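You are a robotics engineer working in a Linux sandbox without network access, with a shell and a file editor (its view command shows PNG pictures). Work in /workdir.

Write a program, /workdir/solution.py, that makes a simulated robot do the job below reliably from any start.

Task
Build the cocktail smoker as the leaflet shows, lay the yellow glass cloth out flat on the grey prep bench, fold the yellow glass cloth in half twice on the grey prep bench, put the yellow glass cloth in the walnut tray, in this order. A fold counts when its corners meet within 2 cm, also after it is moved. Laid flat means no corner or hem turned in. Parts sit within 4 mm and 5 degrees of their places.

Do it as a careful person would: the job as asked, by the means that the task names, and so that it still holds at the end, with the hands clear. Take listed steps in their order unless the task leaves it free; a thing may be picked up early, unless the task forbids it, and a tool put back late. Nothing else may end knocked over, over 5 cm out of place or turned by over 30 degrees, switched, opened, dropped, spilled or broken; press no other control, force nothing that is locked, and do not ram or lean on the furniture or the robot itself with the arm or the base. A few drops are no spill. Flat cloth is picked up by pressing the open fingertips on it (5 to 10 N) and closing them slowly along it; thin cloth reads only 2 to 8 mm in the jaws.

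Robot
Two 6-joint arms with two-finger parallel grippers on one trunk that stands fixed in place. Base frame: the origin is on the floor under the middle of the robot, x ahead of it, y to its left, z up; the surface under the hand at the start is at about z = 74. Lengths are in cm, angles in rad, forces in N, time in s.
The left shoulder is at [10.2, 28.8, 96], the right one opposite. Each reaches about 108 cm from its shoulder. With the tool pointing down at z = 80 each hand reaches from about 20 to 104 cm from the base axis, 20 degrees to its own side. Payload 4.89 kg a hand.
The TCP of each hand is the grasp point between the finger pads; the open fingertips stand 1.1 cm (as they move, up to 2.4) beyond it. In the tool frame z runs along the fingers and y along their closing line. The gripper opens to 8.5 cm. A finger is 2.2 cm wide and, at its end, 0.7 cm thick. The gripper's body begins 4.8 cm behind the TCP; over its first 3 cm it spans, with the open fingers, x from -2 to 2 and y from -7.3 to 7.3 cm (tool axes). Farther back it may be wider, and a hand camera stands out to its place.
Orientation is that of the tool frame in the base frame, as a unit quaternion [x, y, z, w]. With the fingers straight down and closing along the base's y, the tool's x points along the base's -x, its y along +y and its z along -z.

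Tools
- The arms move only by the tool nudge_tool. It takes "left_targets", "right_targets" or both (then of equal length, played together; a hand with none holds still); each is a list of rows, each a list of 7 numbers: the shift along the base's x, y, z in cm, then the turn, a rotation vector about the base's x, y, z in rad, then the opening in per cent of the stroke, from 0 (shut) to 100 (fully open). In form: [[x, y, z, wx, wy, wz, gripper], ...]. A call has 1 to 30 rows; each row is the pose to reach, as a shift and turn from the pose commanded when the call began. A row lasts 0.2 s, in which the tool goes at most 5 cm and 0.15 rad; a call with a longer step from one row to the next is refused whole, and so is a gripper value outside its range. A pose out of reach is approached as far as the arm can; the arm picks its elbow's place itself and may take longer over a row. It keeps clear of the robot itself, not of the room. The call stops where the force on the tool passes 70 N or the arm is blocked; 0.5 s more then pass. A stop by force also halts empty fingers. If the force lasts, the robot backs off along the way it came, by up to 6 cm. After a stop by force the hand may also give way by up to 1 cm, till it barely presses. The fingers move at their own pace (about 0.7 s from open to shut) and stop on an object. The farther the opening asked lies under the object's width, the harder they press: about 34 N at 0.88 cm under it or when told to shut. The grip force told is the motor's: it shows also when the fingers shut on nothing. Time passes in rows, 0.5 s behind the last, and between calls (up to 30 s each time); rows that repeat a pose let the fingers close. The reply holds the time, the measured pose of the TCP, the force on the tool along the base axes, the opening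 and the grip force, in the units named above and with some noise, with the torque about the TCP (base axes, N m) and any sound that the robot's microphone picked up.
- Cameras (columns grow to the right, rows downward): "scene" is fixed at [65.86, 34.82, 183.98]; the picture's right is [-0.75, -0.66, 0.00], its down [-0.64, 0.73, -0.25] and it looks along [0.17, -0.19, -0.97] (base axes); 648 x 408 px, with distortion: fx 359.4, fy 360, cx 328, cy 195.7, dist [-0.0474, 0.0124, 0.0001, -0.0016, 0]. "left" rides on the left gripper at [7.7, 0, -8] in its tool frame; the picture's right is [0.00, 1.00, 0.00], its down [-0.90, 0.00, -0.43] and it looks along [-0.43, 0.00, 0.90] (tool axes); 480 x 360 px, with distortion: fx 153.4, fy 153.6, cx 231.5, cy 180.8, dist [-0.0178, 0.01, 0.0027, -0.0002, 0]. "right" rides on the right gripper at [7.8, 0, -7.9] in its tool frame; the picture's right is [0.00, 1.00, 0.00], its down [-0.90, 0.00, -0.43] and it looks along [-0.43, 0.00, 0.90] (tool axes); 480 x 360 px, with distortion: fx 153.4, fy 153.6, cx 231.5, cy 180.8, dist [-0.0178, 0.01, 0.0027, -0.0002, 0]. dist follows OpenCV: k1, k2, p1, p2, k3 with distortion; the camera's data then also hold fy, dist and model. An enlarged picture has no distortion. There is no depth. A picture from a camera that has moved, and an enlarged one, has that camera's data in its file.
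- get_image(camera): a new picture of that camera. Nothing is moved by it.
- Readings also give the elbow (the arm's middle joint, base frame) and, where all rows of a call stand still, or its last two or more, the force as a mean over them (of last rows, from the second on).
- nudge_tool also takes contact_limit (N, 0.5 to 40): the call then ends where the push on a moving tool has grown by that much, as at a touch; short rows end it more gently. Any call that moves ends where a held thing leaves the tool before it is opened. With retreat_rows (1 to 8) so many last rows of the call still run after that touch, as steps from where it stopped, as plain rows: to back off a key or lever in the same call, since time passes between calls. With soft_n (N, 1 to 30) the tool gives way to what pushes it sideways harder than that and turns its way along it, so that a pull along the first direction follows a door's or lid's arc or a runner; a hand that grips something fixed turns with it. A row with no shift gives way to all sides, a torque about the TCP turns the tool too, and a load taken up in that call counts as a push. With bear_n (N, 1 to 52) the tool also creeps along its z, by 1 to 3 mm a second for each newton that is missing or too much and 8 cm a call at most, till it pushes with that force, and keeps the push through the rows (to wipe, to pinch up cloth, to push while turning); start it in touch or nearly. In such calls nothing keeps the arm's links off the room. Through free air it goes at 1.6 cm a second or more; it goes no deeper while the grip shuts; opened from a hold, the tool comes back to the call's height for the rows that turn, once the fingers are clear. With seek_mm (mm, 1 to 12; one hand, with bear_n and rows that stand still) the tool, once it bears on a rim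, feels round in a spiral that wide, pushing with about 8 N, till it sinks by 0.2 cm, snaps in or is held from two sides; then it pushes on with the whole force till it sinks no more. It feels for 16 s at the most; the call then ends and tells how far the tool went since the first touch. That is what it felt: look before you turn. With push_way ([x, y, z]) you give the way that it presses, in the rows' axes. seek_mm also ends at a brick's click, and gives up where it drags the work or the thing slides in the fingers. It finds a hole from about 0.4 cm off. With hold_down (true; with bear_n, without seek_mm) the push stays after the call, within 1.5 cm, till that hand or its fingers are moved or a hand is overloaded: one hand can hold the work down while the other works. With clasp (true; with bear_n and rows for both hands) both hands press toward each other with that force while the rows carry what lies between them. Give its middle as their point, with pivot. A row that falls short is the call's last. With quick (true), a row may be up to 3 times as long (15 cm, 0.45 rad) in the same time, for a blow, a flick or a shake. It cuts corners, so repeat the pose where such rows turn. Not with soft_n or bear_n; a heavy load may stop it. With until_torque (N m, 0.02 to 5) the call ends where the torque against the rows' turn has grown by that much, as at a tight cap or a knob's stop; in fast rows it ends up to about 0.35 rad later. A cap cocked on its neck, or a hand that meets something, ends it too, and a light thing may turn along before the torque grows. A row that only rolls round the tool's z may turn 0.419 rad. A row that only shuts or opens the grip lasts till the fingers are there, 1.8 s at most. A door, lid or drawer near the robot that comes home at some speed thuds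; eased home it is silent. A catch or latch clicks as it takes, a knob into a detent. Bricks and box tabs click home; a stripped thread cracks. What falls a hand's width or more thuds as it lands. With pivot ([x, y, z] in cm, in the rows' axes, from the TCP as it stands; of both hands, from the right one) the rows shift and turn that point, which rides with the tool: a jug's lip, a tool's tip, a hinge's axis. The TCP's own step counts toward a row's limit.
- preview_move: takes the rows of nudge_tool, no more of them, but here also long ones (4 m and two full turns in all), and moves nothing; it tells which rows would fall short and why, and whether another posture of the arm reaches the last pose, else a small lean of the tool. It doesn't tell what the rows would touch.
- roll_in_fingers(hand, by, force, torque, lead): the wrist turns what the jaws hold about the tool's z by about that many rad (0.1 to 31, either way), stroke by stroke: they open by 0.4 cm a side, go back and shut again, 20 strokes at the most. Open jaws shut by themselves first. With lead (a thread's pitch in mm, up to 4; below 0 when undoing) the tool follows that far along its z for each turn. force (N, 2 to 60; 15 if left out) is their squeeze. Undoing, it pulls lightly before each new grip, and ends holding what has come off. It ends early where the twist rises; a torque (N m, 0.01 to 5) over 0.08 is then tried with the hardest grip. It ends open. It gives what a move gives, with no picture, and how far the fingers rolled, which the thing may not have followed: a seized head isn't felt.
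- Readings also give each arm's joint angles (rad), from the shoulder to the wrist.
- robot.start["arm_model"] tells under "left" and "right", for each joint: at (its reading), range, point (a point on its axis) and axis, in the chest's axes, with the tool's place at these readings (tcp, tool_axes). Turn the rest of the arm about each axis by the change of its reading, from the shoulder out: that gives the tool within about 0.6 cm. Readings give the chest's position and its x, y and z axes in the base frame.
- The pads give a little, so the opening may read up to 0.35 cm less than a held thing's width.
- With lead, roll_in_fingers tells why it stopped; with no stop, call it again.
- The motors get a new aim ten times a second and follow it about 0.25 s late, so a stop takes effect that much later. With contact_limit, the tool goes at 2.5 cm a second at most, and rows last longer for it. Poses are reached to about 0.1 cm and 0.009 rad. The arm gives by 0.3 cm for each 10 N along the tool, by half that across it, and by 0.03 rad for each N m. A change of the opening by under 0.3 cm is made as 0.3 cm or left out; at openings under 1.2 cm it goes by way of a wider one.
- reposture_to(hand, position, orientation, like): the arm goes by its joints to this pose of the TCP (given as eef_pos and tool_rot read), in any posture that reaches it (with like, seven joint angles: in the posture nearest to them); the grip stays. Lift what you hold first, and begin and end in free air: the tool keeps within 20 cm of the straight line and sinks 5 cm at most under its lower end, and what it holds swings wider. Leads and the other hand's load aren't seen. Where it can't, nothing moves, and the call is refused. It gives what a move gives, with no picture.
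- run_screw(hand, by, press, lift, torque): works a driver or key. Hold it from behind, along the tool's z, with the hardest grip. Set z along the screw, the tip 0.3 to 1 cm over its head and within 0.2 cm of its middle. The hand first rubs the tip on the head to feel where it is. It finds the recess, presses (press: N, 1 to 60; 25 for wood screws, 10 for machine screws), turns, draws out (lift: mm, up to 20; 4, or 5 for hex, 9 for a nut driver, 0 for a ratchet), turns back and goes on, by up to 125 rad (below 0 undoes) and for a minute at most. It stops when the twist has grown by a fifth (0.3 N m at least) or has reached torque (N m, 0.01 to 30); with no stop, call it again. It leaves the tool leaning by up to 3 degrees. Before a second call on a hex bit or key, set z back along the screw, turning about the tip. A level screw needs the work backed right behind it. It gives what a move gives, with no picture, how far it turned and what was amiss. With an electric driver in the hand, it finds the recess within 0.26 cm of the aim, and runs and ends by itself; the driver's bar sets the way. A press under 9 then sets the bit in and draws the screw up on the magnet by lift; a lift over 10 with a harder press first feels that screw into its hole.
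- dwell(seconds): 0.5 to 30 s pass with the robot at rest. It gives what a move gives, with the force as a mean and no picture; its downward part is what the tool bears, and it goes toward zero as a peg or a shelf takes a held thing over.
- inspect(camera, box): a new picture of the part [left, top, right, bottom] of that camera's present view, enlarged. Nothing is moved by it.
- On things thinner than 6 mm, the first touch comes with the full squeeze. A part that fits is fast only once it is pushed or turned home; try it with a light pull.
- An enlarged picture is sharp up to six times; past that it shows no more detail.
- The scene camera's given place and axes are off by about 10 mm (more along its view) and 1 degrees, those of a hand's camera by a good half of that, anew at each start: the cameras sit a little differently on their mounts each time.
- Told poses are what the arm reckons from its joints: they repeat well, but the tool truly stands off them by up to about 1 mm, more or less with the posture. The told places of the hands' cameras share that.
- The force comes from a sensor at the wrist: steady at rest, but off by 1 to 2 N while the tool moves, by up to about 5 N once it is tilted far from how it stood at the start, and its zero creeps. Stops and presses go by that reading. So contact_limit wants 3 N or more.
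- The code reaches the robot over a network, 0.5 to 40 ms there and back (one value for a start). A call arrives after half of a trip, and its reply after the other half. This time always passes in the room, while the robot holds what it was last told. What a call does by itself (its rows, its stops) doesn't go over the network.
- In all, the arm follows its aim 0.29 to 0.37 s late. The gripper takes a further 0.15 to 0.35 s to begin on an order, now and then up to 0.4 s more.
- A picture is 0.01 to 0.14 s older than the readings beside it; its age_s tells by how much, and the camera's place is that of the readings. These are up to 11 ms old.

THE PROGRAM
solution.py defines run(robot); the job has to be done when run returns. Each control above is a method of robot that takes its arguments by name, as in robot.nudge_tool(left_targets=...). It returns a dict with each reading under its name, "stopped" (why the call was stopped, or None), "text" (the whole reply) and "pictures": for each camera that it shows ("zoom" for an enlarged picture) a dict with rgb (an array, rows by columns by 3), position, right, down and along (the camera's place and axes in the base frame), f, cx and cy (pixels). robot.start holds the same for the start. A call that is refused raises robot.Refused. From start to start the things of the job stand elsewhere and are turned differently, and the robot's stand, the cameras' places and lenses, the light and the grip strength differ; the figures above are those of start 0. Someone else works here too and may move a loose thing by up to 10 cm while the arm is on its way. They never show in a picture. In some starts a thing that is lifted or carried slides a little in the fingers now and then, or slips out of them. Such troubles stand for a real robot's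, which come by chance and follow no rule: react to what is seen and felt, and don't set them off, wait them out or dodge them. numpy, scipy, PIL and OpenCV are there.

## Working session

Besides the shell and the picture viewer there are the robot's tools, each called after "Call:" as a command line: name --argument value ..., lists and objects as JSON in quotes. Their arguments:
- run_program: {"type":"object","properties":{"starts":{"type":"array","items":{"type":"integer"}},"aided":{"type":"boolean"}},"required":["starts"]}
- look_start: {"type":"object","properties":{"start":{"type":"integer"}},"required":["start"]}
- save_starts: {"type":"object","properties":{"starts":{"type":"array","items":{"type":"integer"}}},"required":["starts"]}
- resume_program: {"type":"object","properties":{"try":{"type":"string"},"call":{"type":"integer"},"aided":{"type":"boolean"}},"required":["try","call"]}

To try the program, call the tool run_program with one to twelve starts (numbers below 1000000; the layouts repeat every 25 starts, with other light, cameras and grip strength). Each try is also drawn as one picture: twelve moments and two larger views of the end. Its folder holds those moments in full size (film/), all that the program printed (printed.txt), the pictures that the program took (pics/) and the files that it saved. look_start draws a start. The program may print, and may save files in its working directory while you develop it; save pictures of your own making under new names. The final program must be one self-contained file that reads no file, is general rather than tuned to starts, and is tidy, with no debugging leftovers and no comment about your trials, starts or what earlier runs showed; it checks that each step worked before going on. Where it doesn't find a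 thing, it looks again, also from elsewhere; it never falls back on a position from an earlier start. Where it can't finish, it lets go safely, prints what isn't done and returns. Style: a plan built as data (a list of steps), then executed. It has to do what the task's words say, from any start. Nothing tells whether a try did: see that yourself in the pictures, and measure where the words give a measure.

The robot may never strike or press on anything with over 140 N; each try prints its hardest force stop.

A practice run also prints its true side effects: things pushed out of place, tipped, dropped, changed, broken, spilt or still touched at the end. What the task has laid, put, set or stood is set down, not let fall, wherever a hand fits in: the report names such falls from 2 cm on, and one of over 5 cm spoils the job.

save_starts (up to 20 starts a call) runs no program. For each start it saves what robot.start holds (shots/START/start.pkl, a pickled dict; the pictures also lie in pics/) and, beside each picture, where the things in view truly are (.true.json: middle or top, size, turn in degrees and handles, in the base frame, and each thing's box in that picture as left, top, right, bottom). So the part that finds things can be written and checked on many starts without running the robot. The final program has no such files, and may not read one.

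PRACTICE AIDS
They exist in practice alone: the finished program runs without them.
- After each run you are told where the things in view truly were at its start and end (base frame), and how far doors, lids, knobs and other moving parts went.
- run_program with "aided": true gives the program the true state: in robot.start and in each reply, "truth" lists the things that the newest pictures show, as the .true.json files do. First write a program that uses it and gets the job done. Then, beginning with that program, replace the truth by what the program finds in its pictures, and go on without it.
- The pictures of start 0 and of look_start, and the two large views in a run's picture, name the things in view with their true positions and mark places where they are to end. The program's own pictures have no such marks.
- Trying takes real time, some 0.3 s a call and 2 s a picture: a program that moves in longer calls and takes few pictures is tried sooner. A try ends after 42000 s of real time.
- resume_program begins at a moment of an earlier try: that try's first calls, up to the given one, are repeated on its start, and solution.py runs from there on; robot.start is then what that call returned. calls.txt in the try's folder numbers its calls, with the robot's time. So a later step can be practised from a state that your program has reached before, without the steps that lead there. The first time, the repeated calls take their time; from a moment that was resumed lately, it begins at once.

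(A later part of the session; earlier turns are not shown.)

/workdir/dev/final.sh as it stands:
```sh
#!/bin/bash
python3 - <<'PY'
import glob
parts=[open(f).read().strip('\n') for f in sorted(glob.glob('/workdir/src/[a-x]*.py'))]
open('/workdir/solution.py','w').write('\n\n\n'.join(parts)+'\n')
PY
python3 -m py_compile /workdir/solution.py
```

Call:
run_program --starts '[2201,2202,2204,2205,2208,2210,2213,2214,2216,2218,2220,2223]' --aided true

```text
start 2201: the program ran to its end; ended at 788 s after 333 calls; force stops 0; side effects: none; picture: runs/090_start2201/film.png
truly, at the start (base frame, cm): serving slate middle [66.4, 44.3, 75.1], turned 167.0 degrees; small rocks glass middle [85.7, 58.8, 77.8], turned 95.0 degrees; oak smoker top middle [90.9, 35.4, 77.0], turned -159.0 degrees; steel burner cup middle [80.4, 49.0, 76.2], turned -144.0 degrees; dark smoker lid middle [80.7, 42.1, 75.9], turned 68.0 degrees; yellow glass cloth middle [81.9, 8.7, 76.0], its own corners [[84.1, 0.0, 74.1], [72.7, 7.8, 74.4], [70.1, 4.4, 74.4], [95.0, 12.1, 74.1]], 34% lying open; grey prep bench top [96.8, 12.3, 74.0], turned -90.0 degrees; cloth tray top [76.2, -19.1, 74.6], turned -80.0 degrees; walnut tray middle [76.2, -19.1, 75.3], turned -80.0 degrees; smoker board middle [86.8, 44.8, 74.4], turned -90.0 degrees
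truly, at the end (base frame, cm): serving slate middle [66.4, 44.3, 75.1], turned 167.0 degrees; small rocks glass middle [66.4, 44.2, 79.2], turned 95.0 degrees; oak smoker top middle [66.4, 44.2, 84.2], turned -160.0 degrees; dark smoker lid middle [66.4, 44.1, 87.3], turned 53.0 degrees; yellow glass cloth middle [75.4, -18.1, 74.9], its own corners [[68.1, -26.6, 75.1], [68.4, -27.0, 75.0], [68.2, -26.8, 74.9], [68.5, -27.0, 74.7]], 27% lying open; grey prep bench top [96.8, 12.3, 74.0], turned -90.0 degrees; cloth tray top [76.2, -19.1, 74.6], turned -80.0 degrees; small white bowl middle [65.3, -52.2, 75.4], turned 180.0 degrees; walnut tray middle [76.2, -19.1, 75.3], turned -80.0 degrees; smoker board middle [86.8, 44.8, 74.4], turned -90.0 degrees; cedar block middle [78.3, -59.2, 78.9], turned -90.0 degrees
The job is done.

start 2202: the program ran to its end; ended at 792 s after 342 calls; force stops 0; side effects: none; picture: runs/090_start2202/film.png
truly, at the start (base frame, cm): serving slate middle [64.6, 37.2, 75.1], turned -105.0 degrees; small rocks glass middle [96.2, 48.8, 78.3], turned -103.0 degrees; oak smoker top middle [88.6, 38.9, 77.0], turned 175.0 degrees; steel burner cup middle [81.3, 53.7, 76.2], turned 76.0 degrees; dark smoker lid middle [80.4, 35.3, 75.9], turned -79.0 degrees; yellow glass cloth middle [81.9, 8.7, 76.0], its own corners [[84.1, 0.0, 74.1], [72.7, 7.8, 74.4], [70.1, 4.4, 74.4], [95.0, 12.1, 74.1]], 34% lying open; grey prep bench top [96.8, 12.3, 74.0], turned -90.0 degrees; cloth tray top [79.3, -30.8, 74.6], turned -90.0 degrees; walnut tray middle [79.3, -30.8, 75.3], turned -90.0 degrees; smoker board middle [84.8, 44.1, 74.4], turned -95.0 degrees
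truly, at the end (base frame, cm): serving slate middle [64.6, 37.2, 75.1], turned -105.0 degrees; small rocks glass middle [64.6, 37.2, 79.2], turned -104.0 degrees; oak smoker top middle [64.6, 37.2, 84.2], turned 170.0 degrees; dark smoker lid middle [64.7, 37.1, 87.3], turned -79.0 degrees; yellow glass cloth middle [78.9, -30.2, 75.0], its own corners [[70.2, -37.0, 75.6], [70.4, -37.3, 75.1], [70.1, -37.5, 74.9], [69.7, -37.4, 74.7]], 27% lying open; grey prep bench top [96.8, 12.3, 74.0], turned -90.0 degrees; cloth tray top [79.3, -30.8, 74.6], turned -90.0 degrees; small white bowl middle [65.3, -52.2, 75.4], turned 180.0 degrees; walnut tray middle [79.3, -30.8, 75.3], turned -90.0 degrees; smoker board middle [84.8, 44.1, 74.4], turned -95.0 degrees; cedar block middle [78.3, -59.2, 78.9], turned -90.0 degrees
The job is done.

start 2204: the program ran to its end; ended at 806 s after 355 calls; force stops 0; side effects: none; picture: runs/090_start2204/film.png
truly, at the start (base frame, cm): serving slate middle [65.4, 30.4, 75.1], turned 33.0 degrees; small rocks glass middle [93.4, 38.5, 78.7], turned 74.0 degrees; oak smoker top middle [96.1, 25.8, 76.7], turned 45.0 degrees; steel burner cup middle [82.5, 40.6, 76.2], turned 174.0 degrees; dark smoker lid middle [77.6, 27.8, 75.6], turned -9.0 degrees; yellow glass cloth middle [81.9, -1.3, 76.0], its own corners [[84.1, -10.0, 74.1], [72.7, -2.2, 74.4], [70.1, -5.6, 74.4], [95.0, 2.1, 74.1]], 34% lying open; grey prep bench top [96.8, 2.3, 74.0], turned -90.0 degrees; cloth tray top [77.4, -28.6, 74.6], turned -82.0 degrees; walnut tray middle [77.4, -28.6, 75.3], turned -82.0 degrees; smoker board middle [87.1, 35.7, 74.4], turned -96.0 degrees
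truly, at the end (base frame, cm): serving slate middle [65.4, 30.4, 75.1], turned 33.0 degrees; small rocks glass middle [65.4, 30.4, 79.2], turned 74.0 degrees; oak smoker top middle [65.3, 30.4, 84.2], turned 64.0 degrees; dark smoker lid middle [65.3, 30.3, 87.3], turned -40.0 degrees; yellow glass cloth middle [77.1, -28.7, 75.0], its own corners [[69.0, -36.4, 75.4], [69.0, -36.6, 75.1], [68.8, -36.5, 75.0], [68.4, -36.4, 74.7]], 27% lying open; grey prep bench top [96.8, 2.3, 74.0], turned -90.0 degrees; cloth tray top [77.4, -28.6, 74.6], turned -82.0 degrees; walnut tray middle [77.4, -28.6, 75.3], turned -82.0 degrees; smoker board middle [87.1, 35.7, 74.4], turned -96.0 degrees; small white bowl middle [65.3, -62.2, 75.4], turned 180.0 degrees
The job is done.

start 2205: the program ran to its end; ended at 801 s after 342 calls; force stops 0; side effects: none; picture: runs/090_start2205/film.png
truly, at the start (base frame, cm): serving slate middle [66.8, 45.9, 75.1], turned -16.0 degrees; small rocks glass middle [88.9, 48.5, 78.7], turned -53.0 degrees; oak smoker top middle [95.8, 37.4, 76.7], turned -62.0 degrees; steel burner cup middle [79.6, 45.6, 76.2], turned -107.0 degrees; dark smoker lid middle [85.6, 35.7, 75.9], turned 155.0 degrees; yellow glass cloth middle [81.9, 8.7, 76.0], its own corners [[84.1, 0.0, 74.1], [72.7, 7.8, 74.4], [70.1, 4.4, 74.4], [95.0, 12.1, 74.1]], 34% lying open; grey prep bench top [96.8, 12.3, 74.0], turned -90.0 degrees; cloth tray top [74.5, -30.6, 74.6], turned -93.0 degrees; smoker board middle [86.0, 43.8, 74.4], turned -93.0 degrees; walnut tray middle [74.5, -30.6, 75.3], turned -93.0 degrees
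truly, at the end (base frame, cm): serving slate middle [66.8, 45.9, 75.1], turned -16.0 degrees; small rocks glass middle [66.9, 46.0, 79.2], turned -53.0 degrees; oak smoker top middle [66.9, 46.0, 84.2], turned -61.0 degrees; dark smoker lid middle [66.9, 46.1, 87.3], turned 155.0 degrees; yellow glass cloth middle [74.5, -31.6, 75.0], its own corners [[64.8, -37.1, 75.5], [65.2, -37.4, 75.4], [64.9, -37.5, 75.3], [64.5, -37.7, 74.7]], 27% lying open; grey prep bench top [96.8, 12.3, 74.0], turned -90.0 degrees; cloth tray top [74.5, -30.6, 74.6], turned -93.0 degrees; small white bowl middle [65.3, -52.2, 75.4], turned 180.0 degrees; walnut tray middle [74.5, -30.6, 75.3], turned -93.0 degrees; smoker board middle [86.0, 43.8, 74.4], turned -93.0 degrees; cedar block middle [78.3, -59.2, 78.9], turned -90.0 degrees
The job is done.

start 2208: the program ran to its end; ended at 917 s after 405 calls; force stops 0; side effects: none; picture: runs/090_start2208/film.png
truly, at the start (base frame, cm): serving slate middle [66.8, 35.5, 75.1], turned 20.0 degrees; small rocks glass middle [95.2, 54.0, 77.8], turned 26.0 degrees; oak smoker top middle [95.3, 35.2, 77.0], turned -61.0 degrees; steel burner cup middle [82.1, 46.2, 76.2], turned 39.0 degrees; dark smoker lid middle [82.3, 31.8, 75.9], turned 37.0 degrees; yellow glass cloth middle [81.9, 3.7, 76.0], its own corners [[84.1, -5.0, 74.1], [72.7, 2.8, 74.4], [70.1, -0.6, 74.4], [95.0, 7.1, 74.1]], 34% lying open; grey prep bench top [96.8, 7.3, 74.0], turned -90.0 degrees; cloth tray top [78.0, -30.0, 74.6], turned -97.0 degrees; smoker board middle [88.7, 38.5, 74.4], turned -86.0 degrees; walnut tray middle [78.0, -30.0, 75.3], turned -97.0 degrees
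truly, at the end (base frame, cm): serving slate middle [66.8, 35.5, 75.1], turned 20.0 degrees; small rocks glass middle [66.9, 35.6, 79.2], turned 25.0 degrees; oak smoker top middle [66.9, 35.5, 84.2], turned -65.0 degrees; dark smoker lid middle [66.9, 35.6, 87.3], turned 37.0 degrees; yellow glass cloth middle [77.1, -29.7, 75.0], its own corners [[67.6, -35.6, 75.3], [67.7, -36.2, 75.3], [67.8, -36.0, 75.1], [67.9, -36.4, 74.7]], 26% lying open; grey prep bench top [96.8, 7.3, 74.0], turned -90.0 degrees; cloth tray top [78.0, -30.0, 74.6], turned -97.0 degrees; walnut tray middle [78.0, -30.0, 75.3], turned -97.0 degrees; small white bowl middle [65.3, -57.2, 75.4], turned 180.0 degrees; smoker board middle [88.7, 38.5, 74.4], turned -86.0 degrees; cedar block middle [78.3, -64.2, 78.9], turned -90.0 degrees
The job is done.

start 2210: the program ran to its end; ended at 746 s after 324 calls; force stops 0; side effects: none; picture: runs/090_start2210/film.png
truly, at the start (base frame, cm): serving slate middle [67.2, 53.3, 75.1], turned 4.0 degrees; small rocks glass middle [86.1, 63.8, 77.8], turned 22.0 degrees; oak smoker top middle [92.3, 42.7, 77.0], turned -8.0 degrees; steel burner cup middle [82.3, 48.8, 76.2], turned 99.0 degrees; dark smoker lid middle [82.5, 40.6, 75.9], turned -144.0 degrees; yellow glass cloth middle [81.9, 13.7, 76.0], its own corners [[84.1, 5.0, 74.1], [72.7, 12.8, 74.4], [70.1, 9.4, 74.4], [95.0, 17.1, 74.1]], 34% lying open; grey prep bench top [96.8, 17.3, 74.0], turned -90.0 degrees; cloth tray top [77.9, -20.2, 74.6], turned -97.0 degrees; walnut tray middle [77.9, -20.2, 75.3], turned -97.0 degrees; smoker board middle [87.2, 47.0, 74.4], turned -97.0 degrees
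truly, at the end (base frame, cm): serving slate middle [67.2, 53.3, 75.1], turned 4.0 degrees; small rocks glass middle [67.2, 53.3, 79.2], turned 23.0 degrees; oak smoker top middle [67.2, 53.4, 84.2], turned -9.0 degrees; dark smoker lid middle [67.2, 53.3, 87.3], turned -143.0 degrees; yellow glass cloth middle [77.7, -19.8, 74.9], its own corners [[68.2, -25.8, 75.4], [68.3, -26.2, 75.3], [68.4, -26.2, 75.1], [68.7, -26.3, 74.7]], 25% lying open; grey prep bench top [96.8, 17.3, 74.0], turned -90.0 degrees; cloth tray top [77.9, -20.2, 74.6], turned -97.0 degrees; small white bowl middle [65.3, -47.2, 75.4], turned 180.0 degrees; cedar block middle [78.3, -54.2, 78.9], turned -90.0 degrees; walnut tray middle [77.9, -20.2, 75.3], turned -97.0 degrees; smoker board middle [87.2, 47.0, 74.4], turned -97.0 degrees
The job is done.

start 2213: the program ran to its end; ended at 763 s after 324 calls; force stops 0; side effects: none; picture: runs/090_start2213/film.png
truly, at the start (base frame, cm): serving slate middle [68.5, 44.1, 75.1], turned 103.0 degrees; small rocks glass middle [91.9, 58.7, 78.7], turned 71.0 degrees; oak smoker top middle [93.6, 41.3, 77.0], turned -69.0 degrees; steel burner cup middle [84.0, 52.8, 76.2], turned -170.0 degrees; dark smoker lid middle [83.6, 46.7, 75.9], turned -170.0 degrees; yellow glass cloth middle [81.9, 13.7, 76.0], its own corners [[84.1, 5.0, 74.1], [72.7, 12.8, 74.4], [70.1, 9.4, 74.4], [95.0, 17.1, 74.1]], 34% lying open; grey prep bench top [96.8, 17.3, 74.0], turned -90.0 degrees; cloth tray top [77.3, -23.7, 74.6], turned -81.0 degrees; walnut tray middle [77.3, -23.7, 75.3], turned -81.0 degrees; smoker board middle [89.7, 49.3, 74.4], turned -80.0 degrees
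truly, at the end (base frame, cm): serving slate middle [68.5, 44.1, 75.1], turned 103.0 degrees; small rocks glass middle [68.5, 44.1, 79.2], turned 71.0 degrees; oak smoker top middle [68.5, 44.0, 84.2], turned -70.0 degrees; dark smoker lid middle [68.6, 44.0, 87.3], turned -170.0 degrees; yellow glass cloth middle [77.4, -24.6, 75.0], its own corners [[69.3, -32.4, 75.4], [69.7, -32.7, 75.3], [69.7, -32.7, 75.2], [69.4, -32.9, 74.7]], 27% lying open; grey prep bench top [96.8, 17.3, 74.0], turned -90.0 degrees; cloth tray top [77.3, -23.7, 74.6], turned -81.0 degrees; small white bowl middle [65.3, -47.2, 75.4], turned 180.0 degrees; cedar block middle [78.3, -54.2, 78.9], turned -90.0 degrees; walnut tray middle [77.3, -23.7, 75.3], turned -81.0 degrees; smoker board middle [89.7, 49.3, 74.4], turned -80.0 degrees
The job is done.

start 2214: the program ran to its end; ended at 790 s after 342 calls; force stops 0; side effects: none; picture: runs/090_start2214/film.png
truly, at the start (base frame, cm): serving slate middle [67.8, 35.7, 75.1], turned 117.0 degrees; small rocks glass middle [96.2, 59.2, 77.8], turned 29.0 degrees; oak smoker top middle [90.4, 36.1, 77.0], turned -123.0 degrees; steel burner cup middle [83.9, 51.4, 76.2], turned -114.0 degrees; dark smoker lid middle [81.8, 39.0, 75.9], turned 176.0 degrees; yellow glass cloth middle [81.9, 8.7, 76.0], its own corners [[84.1, 0.0, 74.1], [72.7, 7.8, 74.4], [70.1, 4.4, 74.4], [95.0, 12.1, 74.1]], 34% lying open; grey prep bench top [96.8, 12.3, 74.0], turned -90.0 degrees; cloth tray top [75.6, -26.2, 74.6], turned -83.0 degrees; walnut tray middle [75.6, -26.2, 75.3], turned -83.0 degrees
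truly, at the end (base frame, cm): serving slate middle [67.8, 35.7, 75.1], turned 117.0 degrees; small rocks glass middle [67.9, 35.7, 79.2], turned 29.0 degrees; oak smoker top middle [67.9, 35.7, 84.2], turned -124.0 degrees; dark smoker lid middle [68.0, 35.8, 87.3], turned -170.0 degrees; yellow glass cloth middle [74.9, -26.7, 75.0], its own corners [[67.0, -34.5, 75.7], [67.5, -34.9, 75.1], [67.4, -35.0, 74.9], [67.1, -35.3, 74.7]], 27% lying open; grey prep bench top [96.8, 12.3, 74.0], turned -90.0 degrees; cloth tray top [75.6, -26.2, 74.6], turned -83.0 degrees; small white bowl middle [65.3, -52.2, 75.4], turned 180.0 degrees; walnut tray middle [75.6, -26.2, 75.3], turned -83.0 degrees; smoker board middle [87.1, 43.1, 74.4], turned -94.0 degrees; cedar block middle [78.3, -59.2, 78.9], turned -90.0 degrees
The job is done.

start 2216: the program ran to its end; ended at 759 s after 324 calls; force stops 0; side effects: none; picture: runs/090_start2216/film.png
truly, at the start (base frame, cm): serving slate middle [68.1, 55.5, 75.1], turned 99.0 degrees; small rocks glass middle [93.2, 62.0, 78.6], turned -43.0 degrees; oak smoker top middle [94.5, 48.8, 77.0], turned -171.0 degrees; steel burner cup middle [81.9, 61.6, 76.2], turned -119.0 degrees; dark smoker lid middle [83.3, 53.4, 75.9], turned -143.0 degrees; yellow glass cloth middle [81.9, 18.8, 76.0], its own corners [[84.1, 10.0, 74.1], [72.7, 17.9, 74.4], [70.1, 14.4, 74.4], [95.0, 22.2, 74.1]], 34% lying open; grey prep bench top [96.8, 22.3, 74.0], turned -90.0 degrees; cloth tray top [75.9, -18.0, 74.6], turned -90.0 degrees; walnut tray middle [75.9, -18.0, 75.3], turned -90.0 degrees
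truly, at the end (base frame, cm): serving slate middle [68.1, 55.5, 75.1], turned 99.0 degrees; small rocks glass middle [68.1, 55.5, 79.2], turned -43.0 degrees; oak smoker top middle [68.1, 55.5, 84.2], turned -171.0 degrees; yellow glass cloth middle [76.4, -18.4, 75.0], its own corners [[67.5, -25.2, 75.4], [68.0, -25.7, 75.4], [67.7, -25.7, 75.3], [67.9, -26.0, 74.7]], 26% lying open; grey prep bench top [96.8, 22.3, 74.0], turned -90.0 degrees; cloth tray top [75.9, -18.0, 74.6], turned -90.0 degrees; small white bowl middle [65.3, -42.2, 75.4], turned 180.0 degrees; cedar block middle [78.3, -49.2, 78.9], turned -90.0 degrees; walnut tray middle [75.9, -18.0, 75.3], turned -90.0 degrees; smoker board middle [87.1, 53.4, 74.4], turned -93.0 degrees
The job is done.

start 2218: the program ran to its end; ended at 865 s after 373 calls; force stops 0; side effects: none; picture: runs/090_start2218/film.png
truly, at the start (base frame, cm): serving slate middle [67.0, 40.6, 75.1], turned 93.0 degrees; small rocks glass middle [95.5, 54.9, 78.4], turned 109.0 degrees; oak smoker top middle [93.7, 35.5, 77.0], turned 110.0 degrees; steel burner cup middle [82.0, 47.9, 76.2], turned -178.0 degrees; dark smoker lid middle [83.6, 35.4, 75.9], turned -119.0 degrees; yellow glass cloth middle [81.9, 8.7, 76.0], its own corners [[84.1, 0.0, 74.1], [72.7, 7.8, 74.4], [70.1, 4.4, 74.4], [95.0, 12.1, 74.1]], 34% lying open; grey prep bench top [96.8, 12.3, 74.0], turned -90.0 degrees; cloth tray top [77.3, -29.1, 74.6], turned -91.0 degrees; smoker board middle [87.2, 43.6, 74.4], turned -88.0 degrees
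truly, at the end (base frame, cm): serving slate middle [67.0, 40.6, 75.1], turned 93.0 degrees; small rocks glass middle [67.0, 40.6, 79.2], turned 74.0 degrees; oak smoker top middle [66.9, 40.5, 84.2], turned 108.0 degrees; dark smoker lid middle [66.9, 40.6, 87.3], turned -119.0 degrees; yellow glass cloth middle [76.5, -29.4, 75.0], its own corners [[67.4, -35.5, 75.4], [67.6, -36.0, 75.3], [67.1, -35.8, 75.3], [66.9, -35.8, 74.7]], 26% lying open; grey prep bench top [96.8, 12.3, 74.0], turned -90.0 degrees; cloth tray top [77.3, -29.1, 74.6], turned -91.0 degrees; small white bowl middle [65.3, -52.2, 75.4], turned 180.0 degrees; walnut tray middle [77.3, -29.1, 75.3], turned -91.0 degrees; smoker board middle [87.2, 43.6, 74.4], turned -88.0 degrees; cedar block middle [78.3, -59.2, 78.9], turned -90.0 degrees
The job is done.

start 2220: the program ran to its end; ended at 782 s after 333 calls; force stops 0; side effects: none; picture: runs/090_start2220/film.png
truly, at the start (base frame, cm): serving slate middle [65.7, 37.0, 75.1], turned -8.0 degrees; small rocks glass middle [95.0, 39.7, 78.7], turned 35.0 degrees; oak smoker top middle [94.9, 26.3, 76.7], turned -35.0 degrees; steel burner cup middle [81.8, 42.4, 76.2], turned 0.0 degrees; dark smoker lid middle [79.2, 28.4, 75.7], turned -125.0 degrees; yellow glass cloth middle [81.9, -1.3, 76.0], its own corners [[84.1, -10.0, 74.1], [72.7, -2.2, 74.4], [70.1, -5.6, 74.4], [95.0, 2.1, 74.1]], 34% lying open; grey prep bench top [96.8, 2.3, 74.0], turned -90.0 degrees; cloth tray top [78.0, -39.0, 74.6], turned -90.0 degrees; smoker board middle [88.0, 36.4, 74.4], turned -83.0 degrees
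truly, at the end (base frame, cm): serving slate middle [65.7, 37.0, 75.1], turned -8.0 degrees; small rocks glass middle [65.7, 37.0, 79.2], turned 35.0 degrees; oak smoker top middle [65.7, 37.0, 84.2], turned 7.0 degrees; dark smoker lid middle [65.6, 37.1, 87.3], turned -127.0 degrees; yellow glass cloth middle [76.8, -39.0, 74.9], its own corners [[67.7, -45.5, 75.4], [68.1, -46.2, 75.0], [67.8, -46.1, 74.8], [68.0, -46.3, 74.7]], 27% lying open; grey prep bench top [96.8, 2.3, 74.0], turned -90.0 degrees; cloth tray top [78.0, -39.0, 74.6], turned -90.0 degrees; walnut tray middle [78.0, -39.0, 75.3], turned -90.0 degrees; smoker board middle [88.0, 36.4, 74.4], turned -83.0 degrees; small white bowl middle [65.3, -62.2, 75.4], turned 180.0 degrees
The job is done.

start 2223: the program ran to its end; ended at 831 s after 373 calls; force stops 0; side effects: none; picture: runs/090_start2223/film.png
truly, at the start (base frame, cm): serving slate middle [65.5, 30.3, 75.1], turned -169.0 degrees; small rocks glass middle [86.2, 53.5, 77.8], turned -153.0 degrees; oak smoker top middle [94.1, 35.8, 77.0], turned 45.0 degrees; steel burner cup middle [83.2, 36.2, 76.2], turned -128.0 degrees; dark smoker lid middle [82.1, 29.1, 75.6], turned -133.0 degrees; yellow glass cloth middle [81.9, 3.7, 76.0], its own corners [[84.1, -5.0, 74.1], [72.7, 2.8, 74.4], [70.1, -0.6, 74.4], [95.0, 7.1, 74.1]], 34% lying open; grey prep bench top [96.8, 7.3, 74.0], turned -90.0 degrees; cloth tray top [74.6, -34.9, 74.6], turned -93.0 degrees; walnut tray middle [74.6, -34.9, 75.3], turned -93.0 degrees
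truly, at the end (base frame, cm): serving slate middle [65.5, 30.3, 75.1], turned -169.0 degrees; small rocks glass middle [65.5, 30.3, 79.2], turned -153.0 degrees; oak smoker top middle [65.5, 30.3, 84.2], turned 45.0 degrees; dark smoker lid middle [65.5, 30.4, 87.3], turned -125.0 degrees; yellow glass cloth middle [73.2, -34.8, 75.0], its own corners [[64.0, -41.2, 75.5], [64.3, -41.6, 75.4], [64.2, -41.5, 75.3], [63.9, -41.5, 75.0]], 27% lying open; grey prep bench top [96.8, 7.3, 74.0], turned -90.0 degrees; cloth tray top [74.6, -34.9, 74.6], turned -93.0 degrees; walnut tray middle [74.6, -34.9, 75.3], turned -93.0 degrees; small white bowl middle [65.3, -57.2, 75.4], turned 180.0 degrees; smoker board middle [86.8, 39.8, 74.4], turned -90.0 degrees; cedar block middle [78.3, -64.2, 78.9], turned -90.0 degrees
The job is done.
```

```bash
cd /workdir; cp -r src dev/src_090; for d in runs/090_start*; do echo == $d; grep -hE "SMOKER|FLAT|FOLD|STOWED|RAISE|STOP|SOUND|GAP|'pat'" $d/log.txt | cut -c1-130; done; dev/final.sh && wc solution.py && grep -nE "truth|open\(|pickle|SPY|log\(" solution.py; grep -n "#" solution.py
```

```text
== runs/090_start2201
[ 234 #76] SMOKER [ 0.  -0.1  4.1]/0 [ 0.  -0.1  9.1]/0 [ 0.  -0.2 11. ]/0 [ 0.  -0.2 12.2]/0
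[ 519 #168] FLAT 1078 m0.74 [ 0.1 -0.3 -0.7  0.2  0.  -0.5] z[0.  0.  0.  0.3]
[ 614 #199] FOLD [0.2 0.2 0.1] [0.3 0.2 0.2]  [27.87 19.71]
[ 703 #228] FOLD [ 0.1 -0.4] [ 0.6 -0.4] [ 0.5 -0.5] z[0 1 2 3] 0.9 [20.16 14.02]
[ 783 #251] STOWED [-0.3  0.2] [-0.1  0. ] [-0.4  0.4] z[0 1 2 3] 0.7
== runs/090_start2202
[ 231 #76] SMOKER [0.  0.  4.1]/0 [0.  0.  9.1]/0 [ 0.1  0.  11. ]/0 [ 0.1 -0.1 12.2]/0
[ 527 #176] FLAT 1075 m0.61 [ 0.   0.   0.2 -0.1  0.4 -0.3] z[0.  0.  0.  0.1]
[ 619 #207] FOLD [0.  0.6 0.3] [-0.1  0.5  1. ]  [27.67 19.54]
[ 707 #236] FOLD [0.4 0. ] [0.4 0.2] [0.4 0. ] z[0 1 2 3] 0.8 [20.12 13.91]
[ 788 #259] STOWED [ 0.4 -0.1] [0.7 0.1] [0.5 0.4] z[0 1 2 3] 1.1
== runs/090_start2204
[ 288 #88] SMOKER [0.  0.  4.1]/0 [-0.1  0.   9.1]/0 [-0.1  0.  11. ]/0 [-0.1 -0.1 12.2]/0
[ 543 #172] FLAT 1088 m0.72 [ 0.3 -0.1  0.2  0.2  0.5 -0. ] z[0. 0. 0. 0.]
[ 635 #203] FOLD [0.4 0.6 0.4] [0.  0.5 0.7]  [27.96 19.73]
[ 722 #232] FOLD [0.6 0. ] [ 0.9 -0.1] [1.  0.1] z[0 1 2 3] 1.2 [20.27 13.99]
[ 802 #255] STOWED [ 0.4 -0.1] [ 0.6 -0.2] [0.6 0. ] z[0 1 2 3] 0.9
== runs/090_start2205
[ 231 #76] SMOKER [0.1 0.1 4.1]/0 [0.1 0.1 9.1]/0 [ 0.1  0.1 11. ]/0 [ 0.1  0.2 12.2]/0
[ 533 #176] FLAT 1078 m0.62 [ 0.1 -0.3  0.2  0.   0.3 -0.3] z[0. 0. 0. 0.]
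[ 627 #207] FOLD [-0.4  0.2  0.2] [-0.1  0.2  0.7]  [27.76 19.49]
[ 715 #236] FOLD [0.2 0.2] [0.3 0.4] [ 0.2 -0.2] z[0 1 2 3] 0.7 [20.15 13.98]
[ 796 #259] STOWED [0.4 0.2] [0.7 0.3] [0.3 0.6] z[0 1 2 3] 1.0
== runs/090_start2208
[ 228 #62]    STOP stopped in row 6 (left hand): the held thing left the tool; the commanded pose is now the measured one
[ 228 #62]    SOUND ['heard: thud']
[ 399 #115] SMOKER [0.1 0.1 4.1]/0 [0.1 0.  9.1]/0 [ 0.1  0.1 11. ]/0 [ 0.1  0.1 12.2]/0
[ 653 #199] FLAT 1084 m0.46 [ 0.1 -0.2  0.2  0.   0.3 -0.3] z[0.  0.  0.  0.2]
[ 746 #230] FOLD [-0.3 -0.1  0.5] [ 0.2 -0.1  0.7]  [27.79 19.68]
[ 833 #259] FOLD [-0.1 -0.2] [ 0.3 -0.4] [ 0.  -0.6] z[0 1 2 3] 0.8 [20.24 14.  ]
[ 913 #282] STOWED [-0.1  0.4] [-0.2  0.2] [-0.3  0.8] z[0 1 2 3] 1.0
== runs/090_start2210
[ 228 #76] SMOKER [0.  0.  4.1]/0 [0.  0.1 9.1]/0 [ 0.   0.1 11. ]/0 [ 0.   0.  12.2]/0
[ 486 #160] FLAT 1080 m0.93 [ 0.1 -0.6 -0.4  0.2  0.2 -0.6] z[0. 0. 0. 0.]
[ 578 #191] FOLD [0.2 0.2 0.2] [0.7 0.3 0.7]  [27.92 19.79]
[ 663 #220] FOLD [ 0.3 -0.6] [ 0.5 -0.8] [ 0.3 -0.8] z[0 1 2 3] 1.0 [20.13 14.  ]
[ 742 #243] STOWED [-0.3  0.1] [-0.4  0.1] [-0.5  0.5] z[0 1 2 3] 1.0
== runs/090_start2213
[ 233 #76] SMOKER [0.  0.  4.1]/0 [ 0.  -0.1  9.1]/0 [ 0.1 -0.1 11. ]/0 [ 0.1 -0.1 12.2]/0
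[ 498 #160] FLAT 1086 m0.77 [ 0.  -0.4  0.3  0.   0.3 -0.4] z[0. 0. 0. 0.]
[ 590 #191] FOLD [-0.3  0.   0.2] [-0.1  0.3  0.8]  [27.9  19.51]
[ 677 #220] FOLD [0.2 0.1] [0.4 0. ] [ 0.3 -0.4] z[0 1 2 3] 0.8 [20.3  14.13]
[ 758 #243] STOWED [0.3 0.2] [0.3 0.2] [-0.1  0.5] z[0 1 2 3] 0.9
== runs/090_start2214
[ 231 #76] SMOKER [0.1 0.  4.1]/0 [0.1 0.  9.1]/0 [ 0.1  0.  11. ]/0 [ 0.2  0.1 12.2]/0
[ 526 #176] FLAT 1082 m0.74 [ 0.1 -0.2  0.2  0.   0.4 -0.3] z[0. 0. 0. 0.]
[ 619 #207] FOLD [-0.3  0.2  0.2] [-0.1  0.2  1. ]  [27.75 19.6 ]
[ 706 #236] FOLD [0.2 0. ] [0.4 0.1] [ 0.3 -0.3] z[0 1 2 3] 0.7 [20.26 14.05]
[ 786 #259] STOWED [0.3 0.3] [0.4 0.4] [-0.1  0.8] z[0 1 2 3] 1.3
== runs/090_start2216
[ 233 #76] SMOKER [0.  0.  4.1]/0 [0.  0.  9.1]/0 [ 0.  -0.1 11. ]/0 [ 0.  -0.1 12.2]/0
[ 492 #160] FLAT 1086 m0.42 [ 0.1  0.   0.4  0.2  0.5 -0. ] z[0.  0.  0.  0.2]
[ 586 #191] FOLD [-0.3 -0.1  0.1] [0.4 0.  0.6]  [27.9  19.65]
[ 674 #220] FOLD [-0.1 -0.3] [ 0.2 -0.2] [-0.1 -0.6] z[0 1 2 3] 0.9 [20.26 14.03]
[ 754 #243] STOWED [-0.2  0.3] [0.1 0.3] [-0.4  0.8] z[0 1 2 3] 1.1
== runs/090_start2218
[ 299 #88] SMOKER [0.  0.  4.1]/0 [-0.1 -0.1  9.1]/0 [-0.1  0.  11. ]/0 [-0.1  0.  12.2]/0
[ 596 #188] FLAT 1090 m0.76 [ 0.1 -0.2  0.3  0.   0.4 -0.2] z[0. 0. 0. 0.]
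[ 691 #219] FOLD [-0.2  0.1  0.2] [0.2 0.2 0.9]  [27.91 19.66]
[ 780 #248] FOLD [ 0.1 -0.2] [0.6 0.3] [0.5 0.1] z[0 1 2 3] 0.8 [20.25 14.06]
[ 861 #271] STOWED [0.2 0. ] [ 0.7 -0.2] [0.5 0.3] z[0 1 2 3] 0.9
== runs/090_start2220
[ 234 #76] SMOKER [0.  0.  4.1]/0 [0.  0.  9.1]/0 [-0.1  0.1 11. ]/0 [-0.1  0.1 12.2]/0
[ 516 #168] FLAT 1086 m0.50 [ 0.2 -0.1  0.2  0.   0.5 -0.3] z[0.  0.  0.  0.4]
[ 609 #199] FOLD [-0.3 -0.1  0.4] [0.3 0.  0.7]  [27.91 19.61]
[ 696 #228] FOLD [ 0.1 -0.3] [ 0.4 -0.2] [ 0.  -0.5] z[0 1 2 3] 0.7 [20.32 14.15]
[ 777 #251] STOWED [-0.2  0.2] [0.1 0.1] [-0.3  0.8] z[0 1 2 3] 1.1
== runs/090_start2223
[ 283 #88] SMOKER [0.  0.  4.1]/0 [0.  0.  9.1]/0 [ 0.   0.1 11. ]/0 [ 0.   0.1 12.2]/0
[ 572 #188] FLAT 1088 m0.45 [ 0.1 -0.1  0.3  0.2  0.5 -0.1] z[0.  0.  0.  0.5]
[ 663 #219] FOLD [-0.2  0.2  0.3] [-0.1  0.3  0.5]  [27.88 19.57]
[ 748 #248] FOLD [0.2 0.1] [0.5 0.1] [ 0.4 -0.2] z[0 1 2 3] 0.7 [20.21 14.  ]
[ 826 #271] STOWED [0.3 0. ] [ 0.4 -0.1] [0.1 0.3] z[0 1 2 3] 0.6
 1630  9864 80118 solution.py
132:        log = np.log(cv2.GaussianBlur(self.rgb.astype(np.float32), (0, 0), 0.8) + 4)
29:# ---------------------------------------------------------------- geometry
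82:# ---------------------------------------------------------------- pictures
162:# ---------------------------------------------------------------- the smoker's parts, and finding them
424:# ---------------------------------------------------------------- the arms
613:# ---------------------------------------------------------------- building the smoker
642:# The hand behind its fingers, as balls (x, y, z, radius) in the tool frame
669:    # Seeing
747:    # Planning
807:    # Handling
873:            # A part that has slid along upright fingers still finds its seat; along slanted ones it misses it
919:# ---------------------------------------------------------------- seeing the cloth and the tray
1086:# ---------------------------------------------------------------- handling the cloth
1095:# Ways of a held corner, from the middle of the cloth's place; on the high one the cloth hangs free first
1098:# How far behind its end, and how high, the held hem goes while the flat cloth is laid down
1100:# How far beyond the bench's edge, how high and how rolled the hands go while they draw the cloth over that edge
1102:# How far beyond the crease and how high, as shares of the flap's length, and how rolled the hands go in a fold;
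1103:# the crease of a single layer rolls into place from a slack flap, the stiffer one of two layers needs a taut flap
1107:# How far inside a loose corner, and how high, the fingertips go that pat it down
1210:    # Seeing
1253:    # Gripping and dragging
1390:    # Laying flat
1448:        # Opening while they bear down and part, the jaws draw their pleats out
1485:    # Folding
1535:    # Putting away
1570:# ---------------------------------------------------------------- the plan
```

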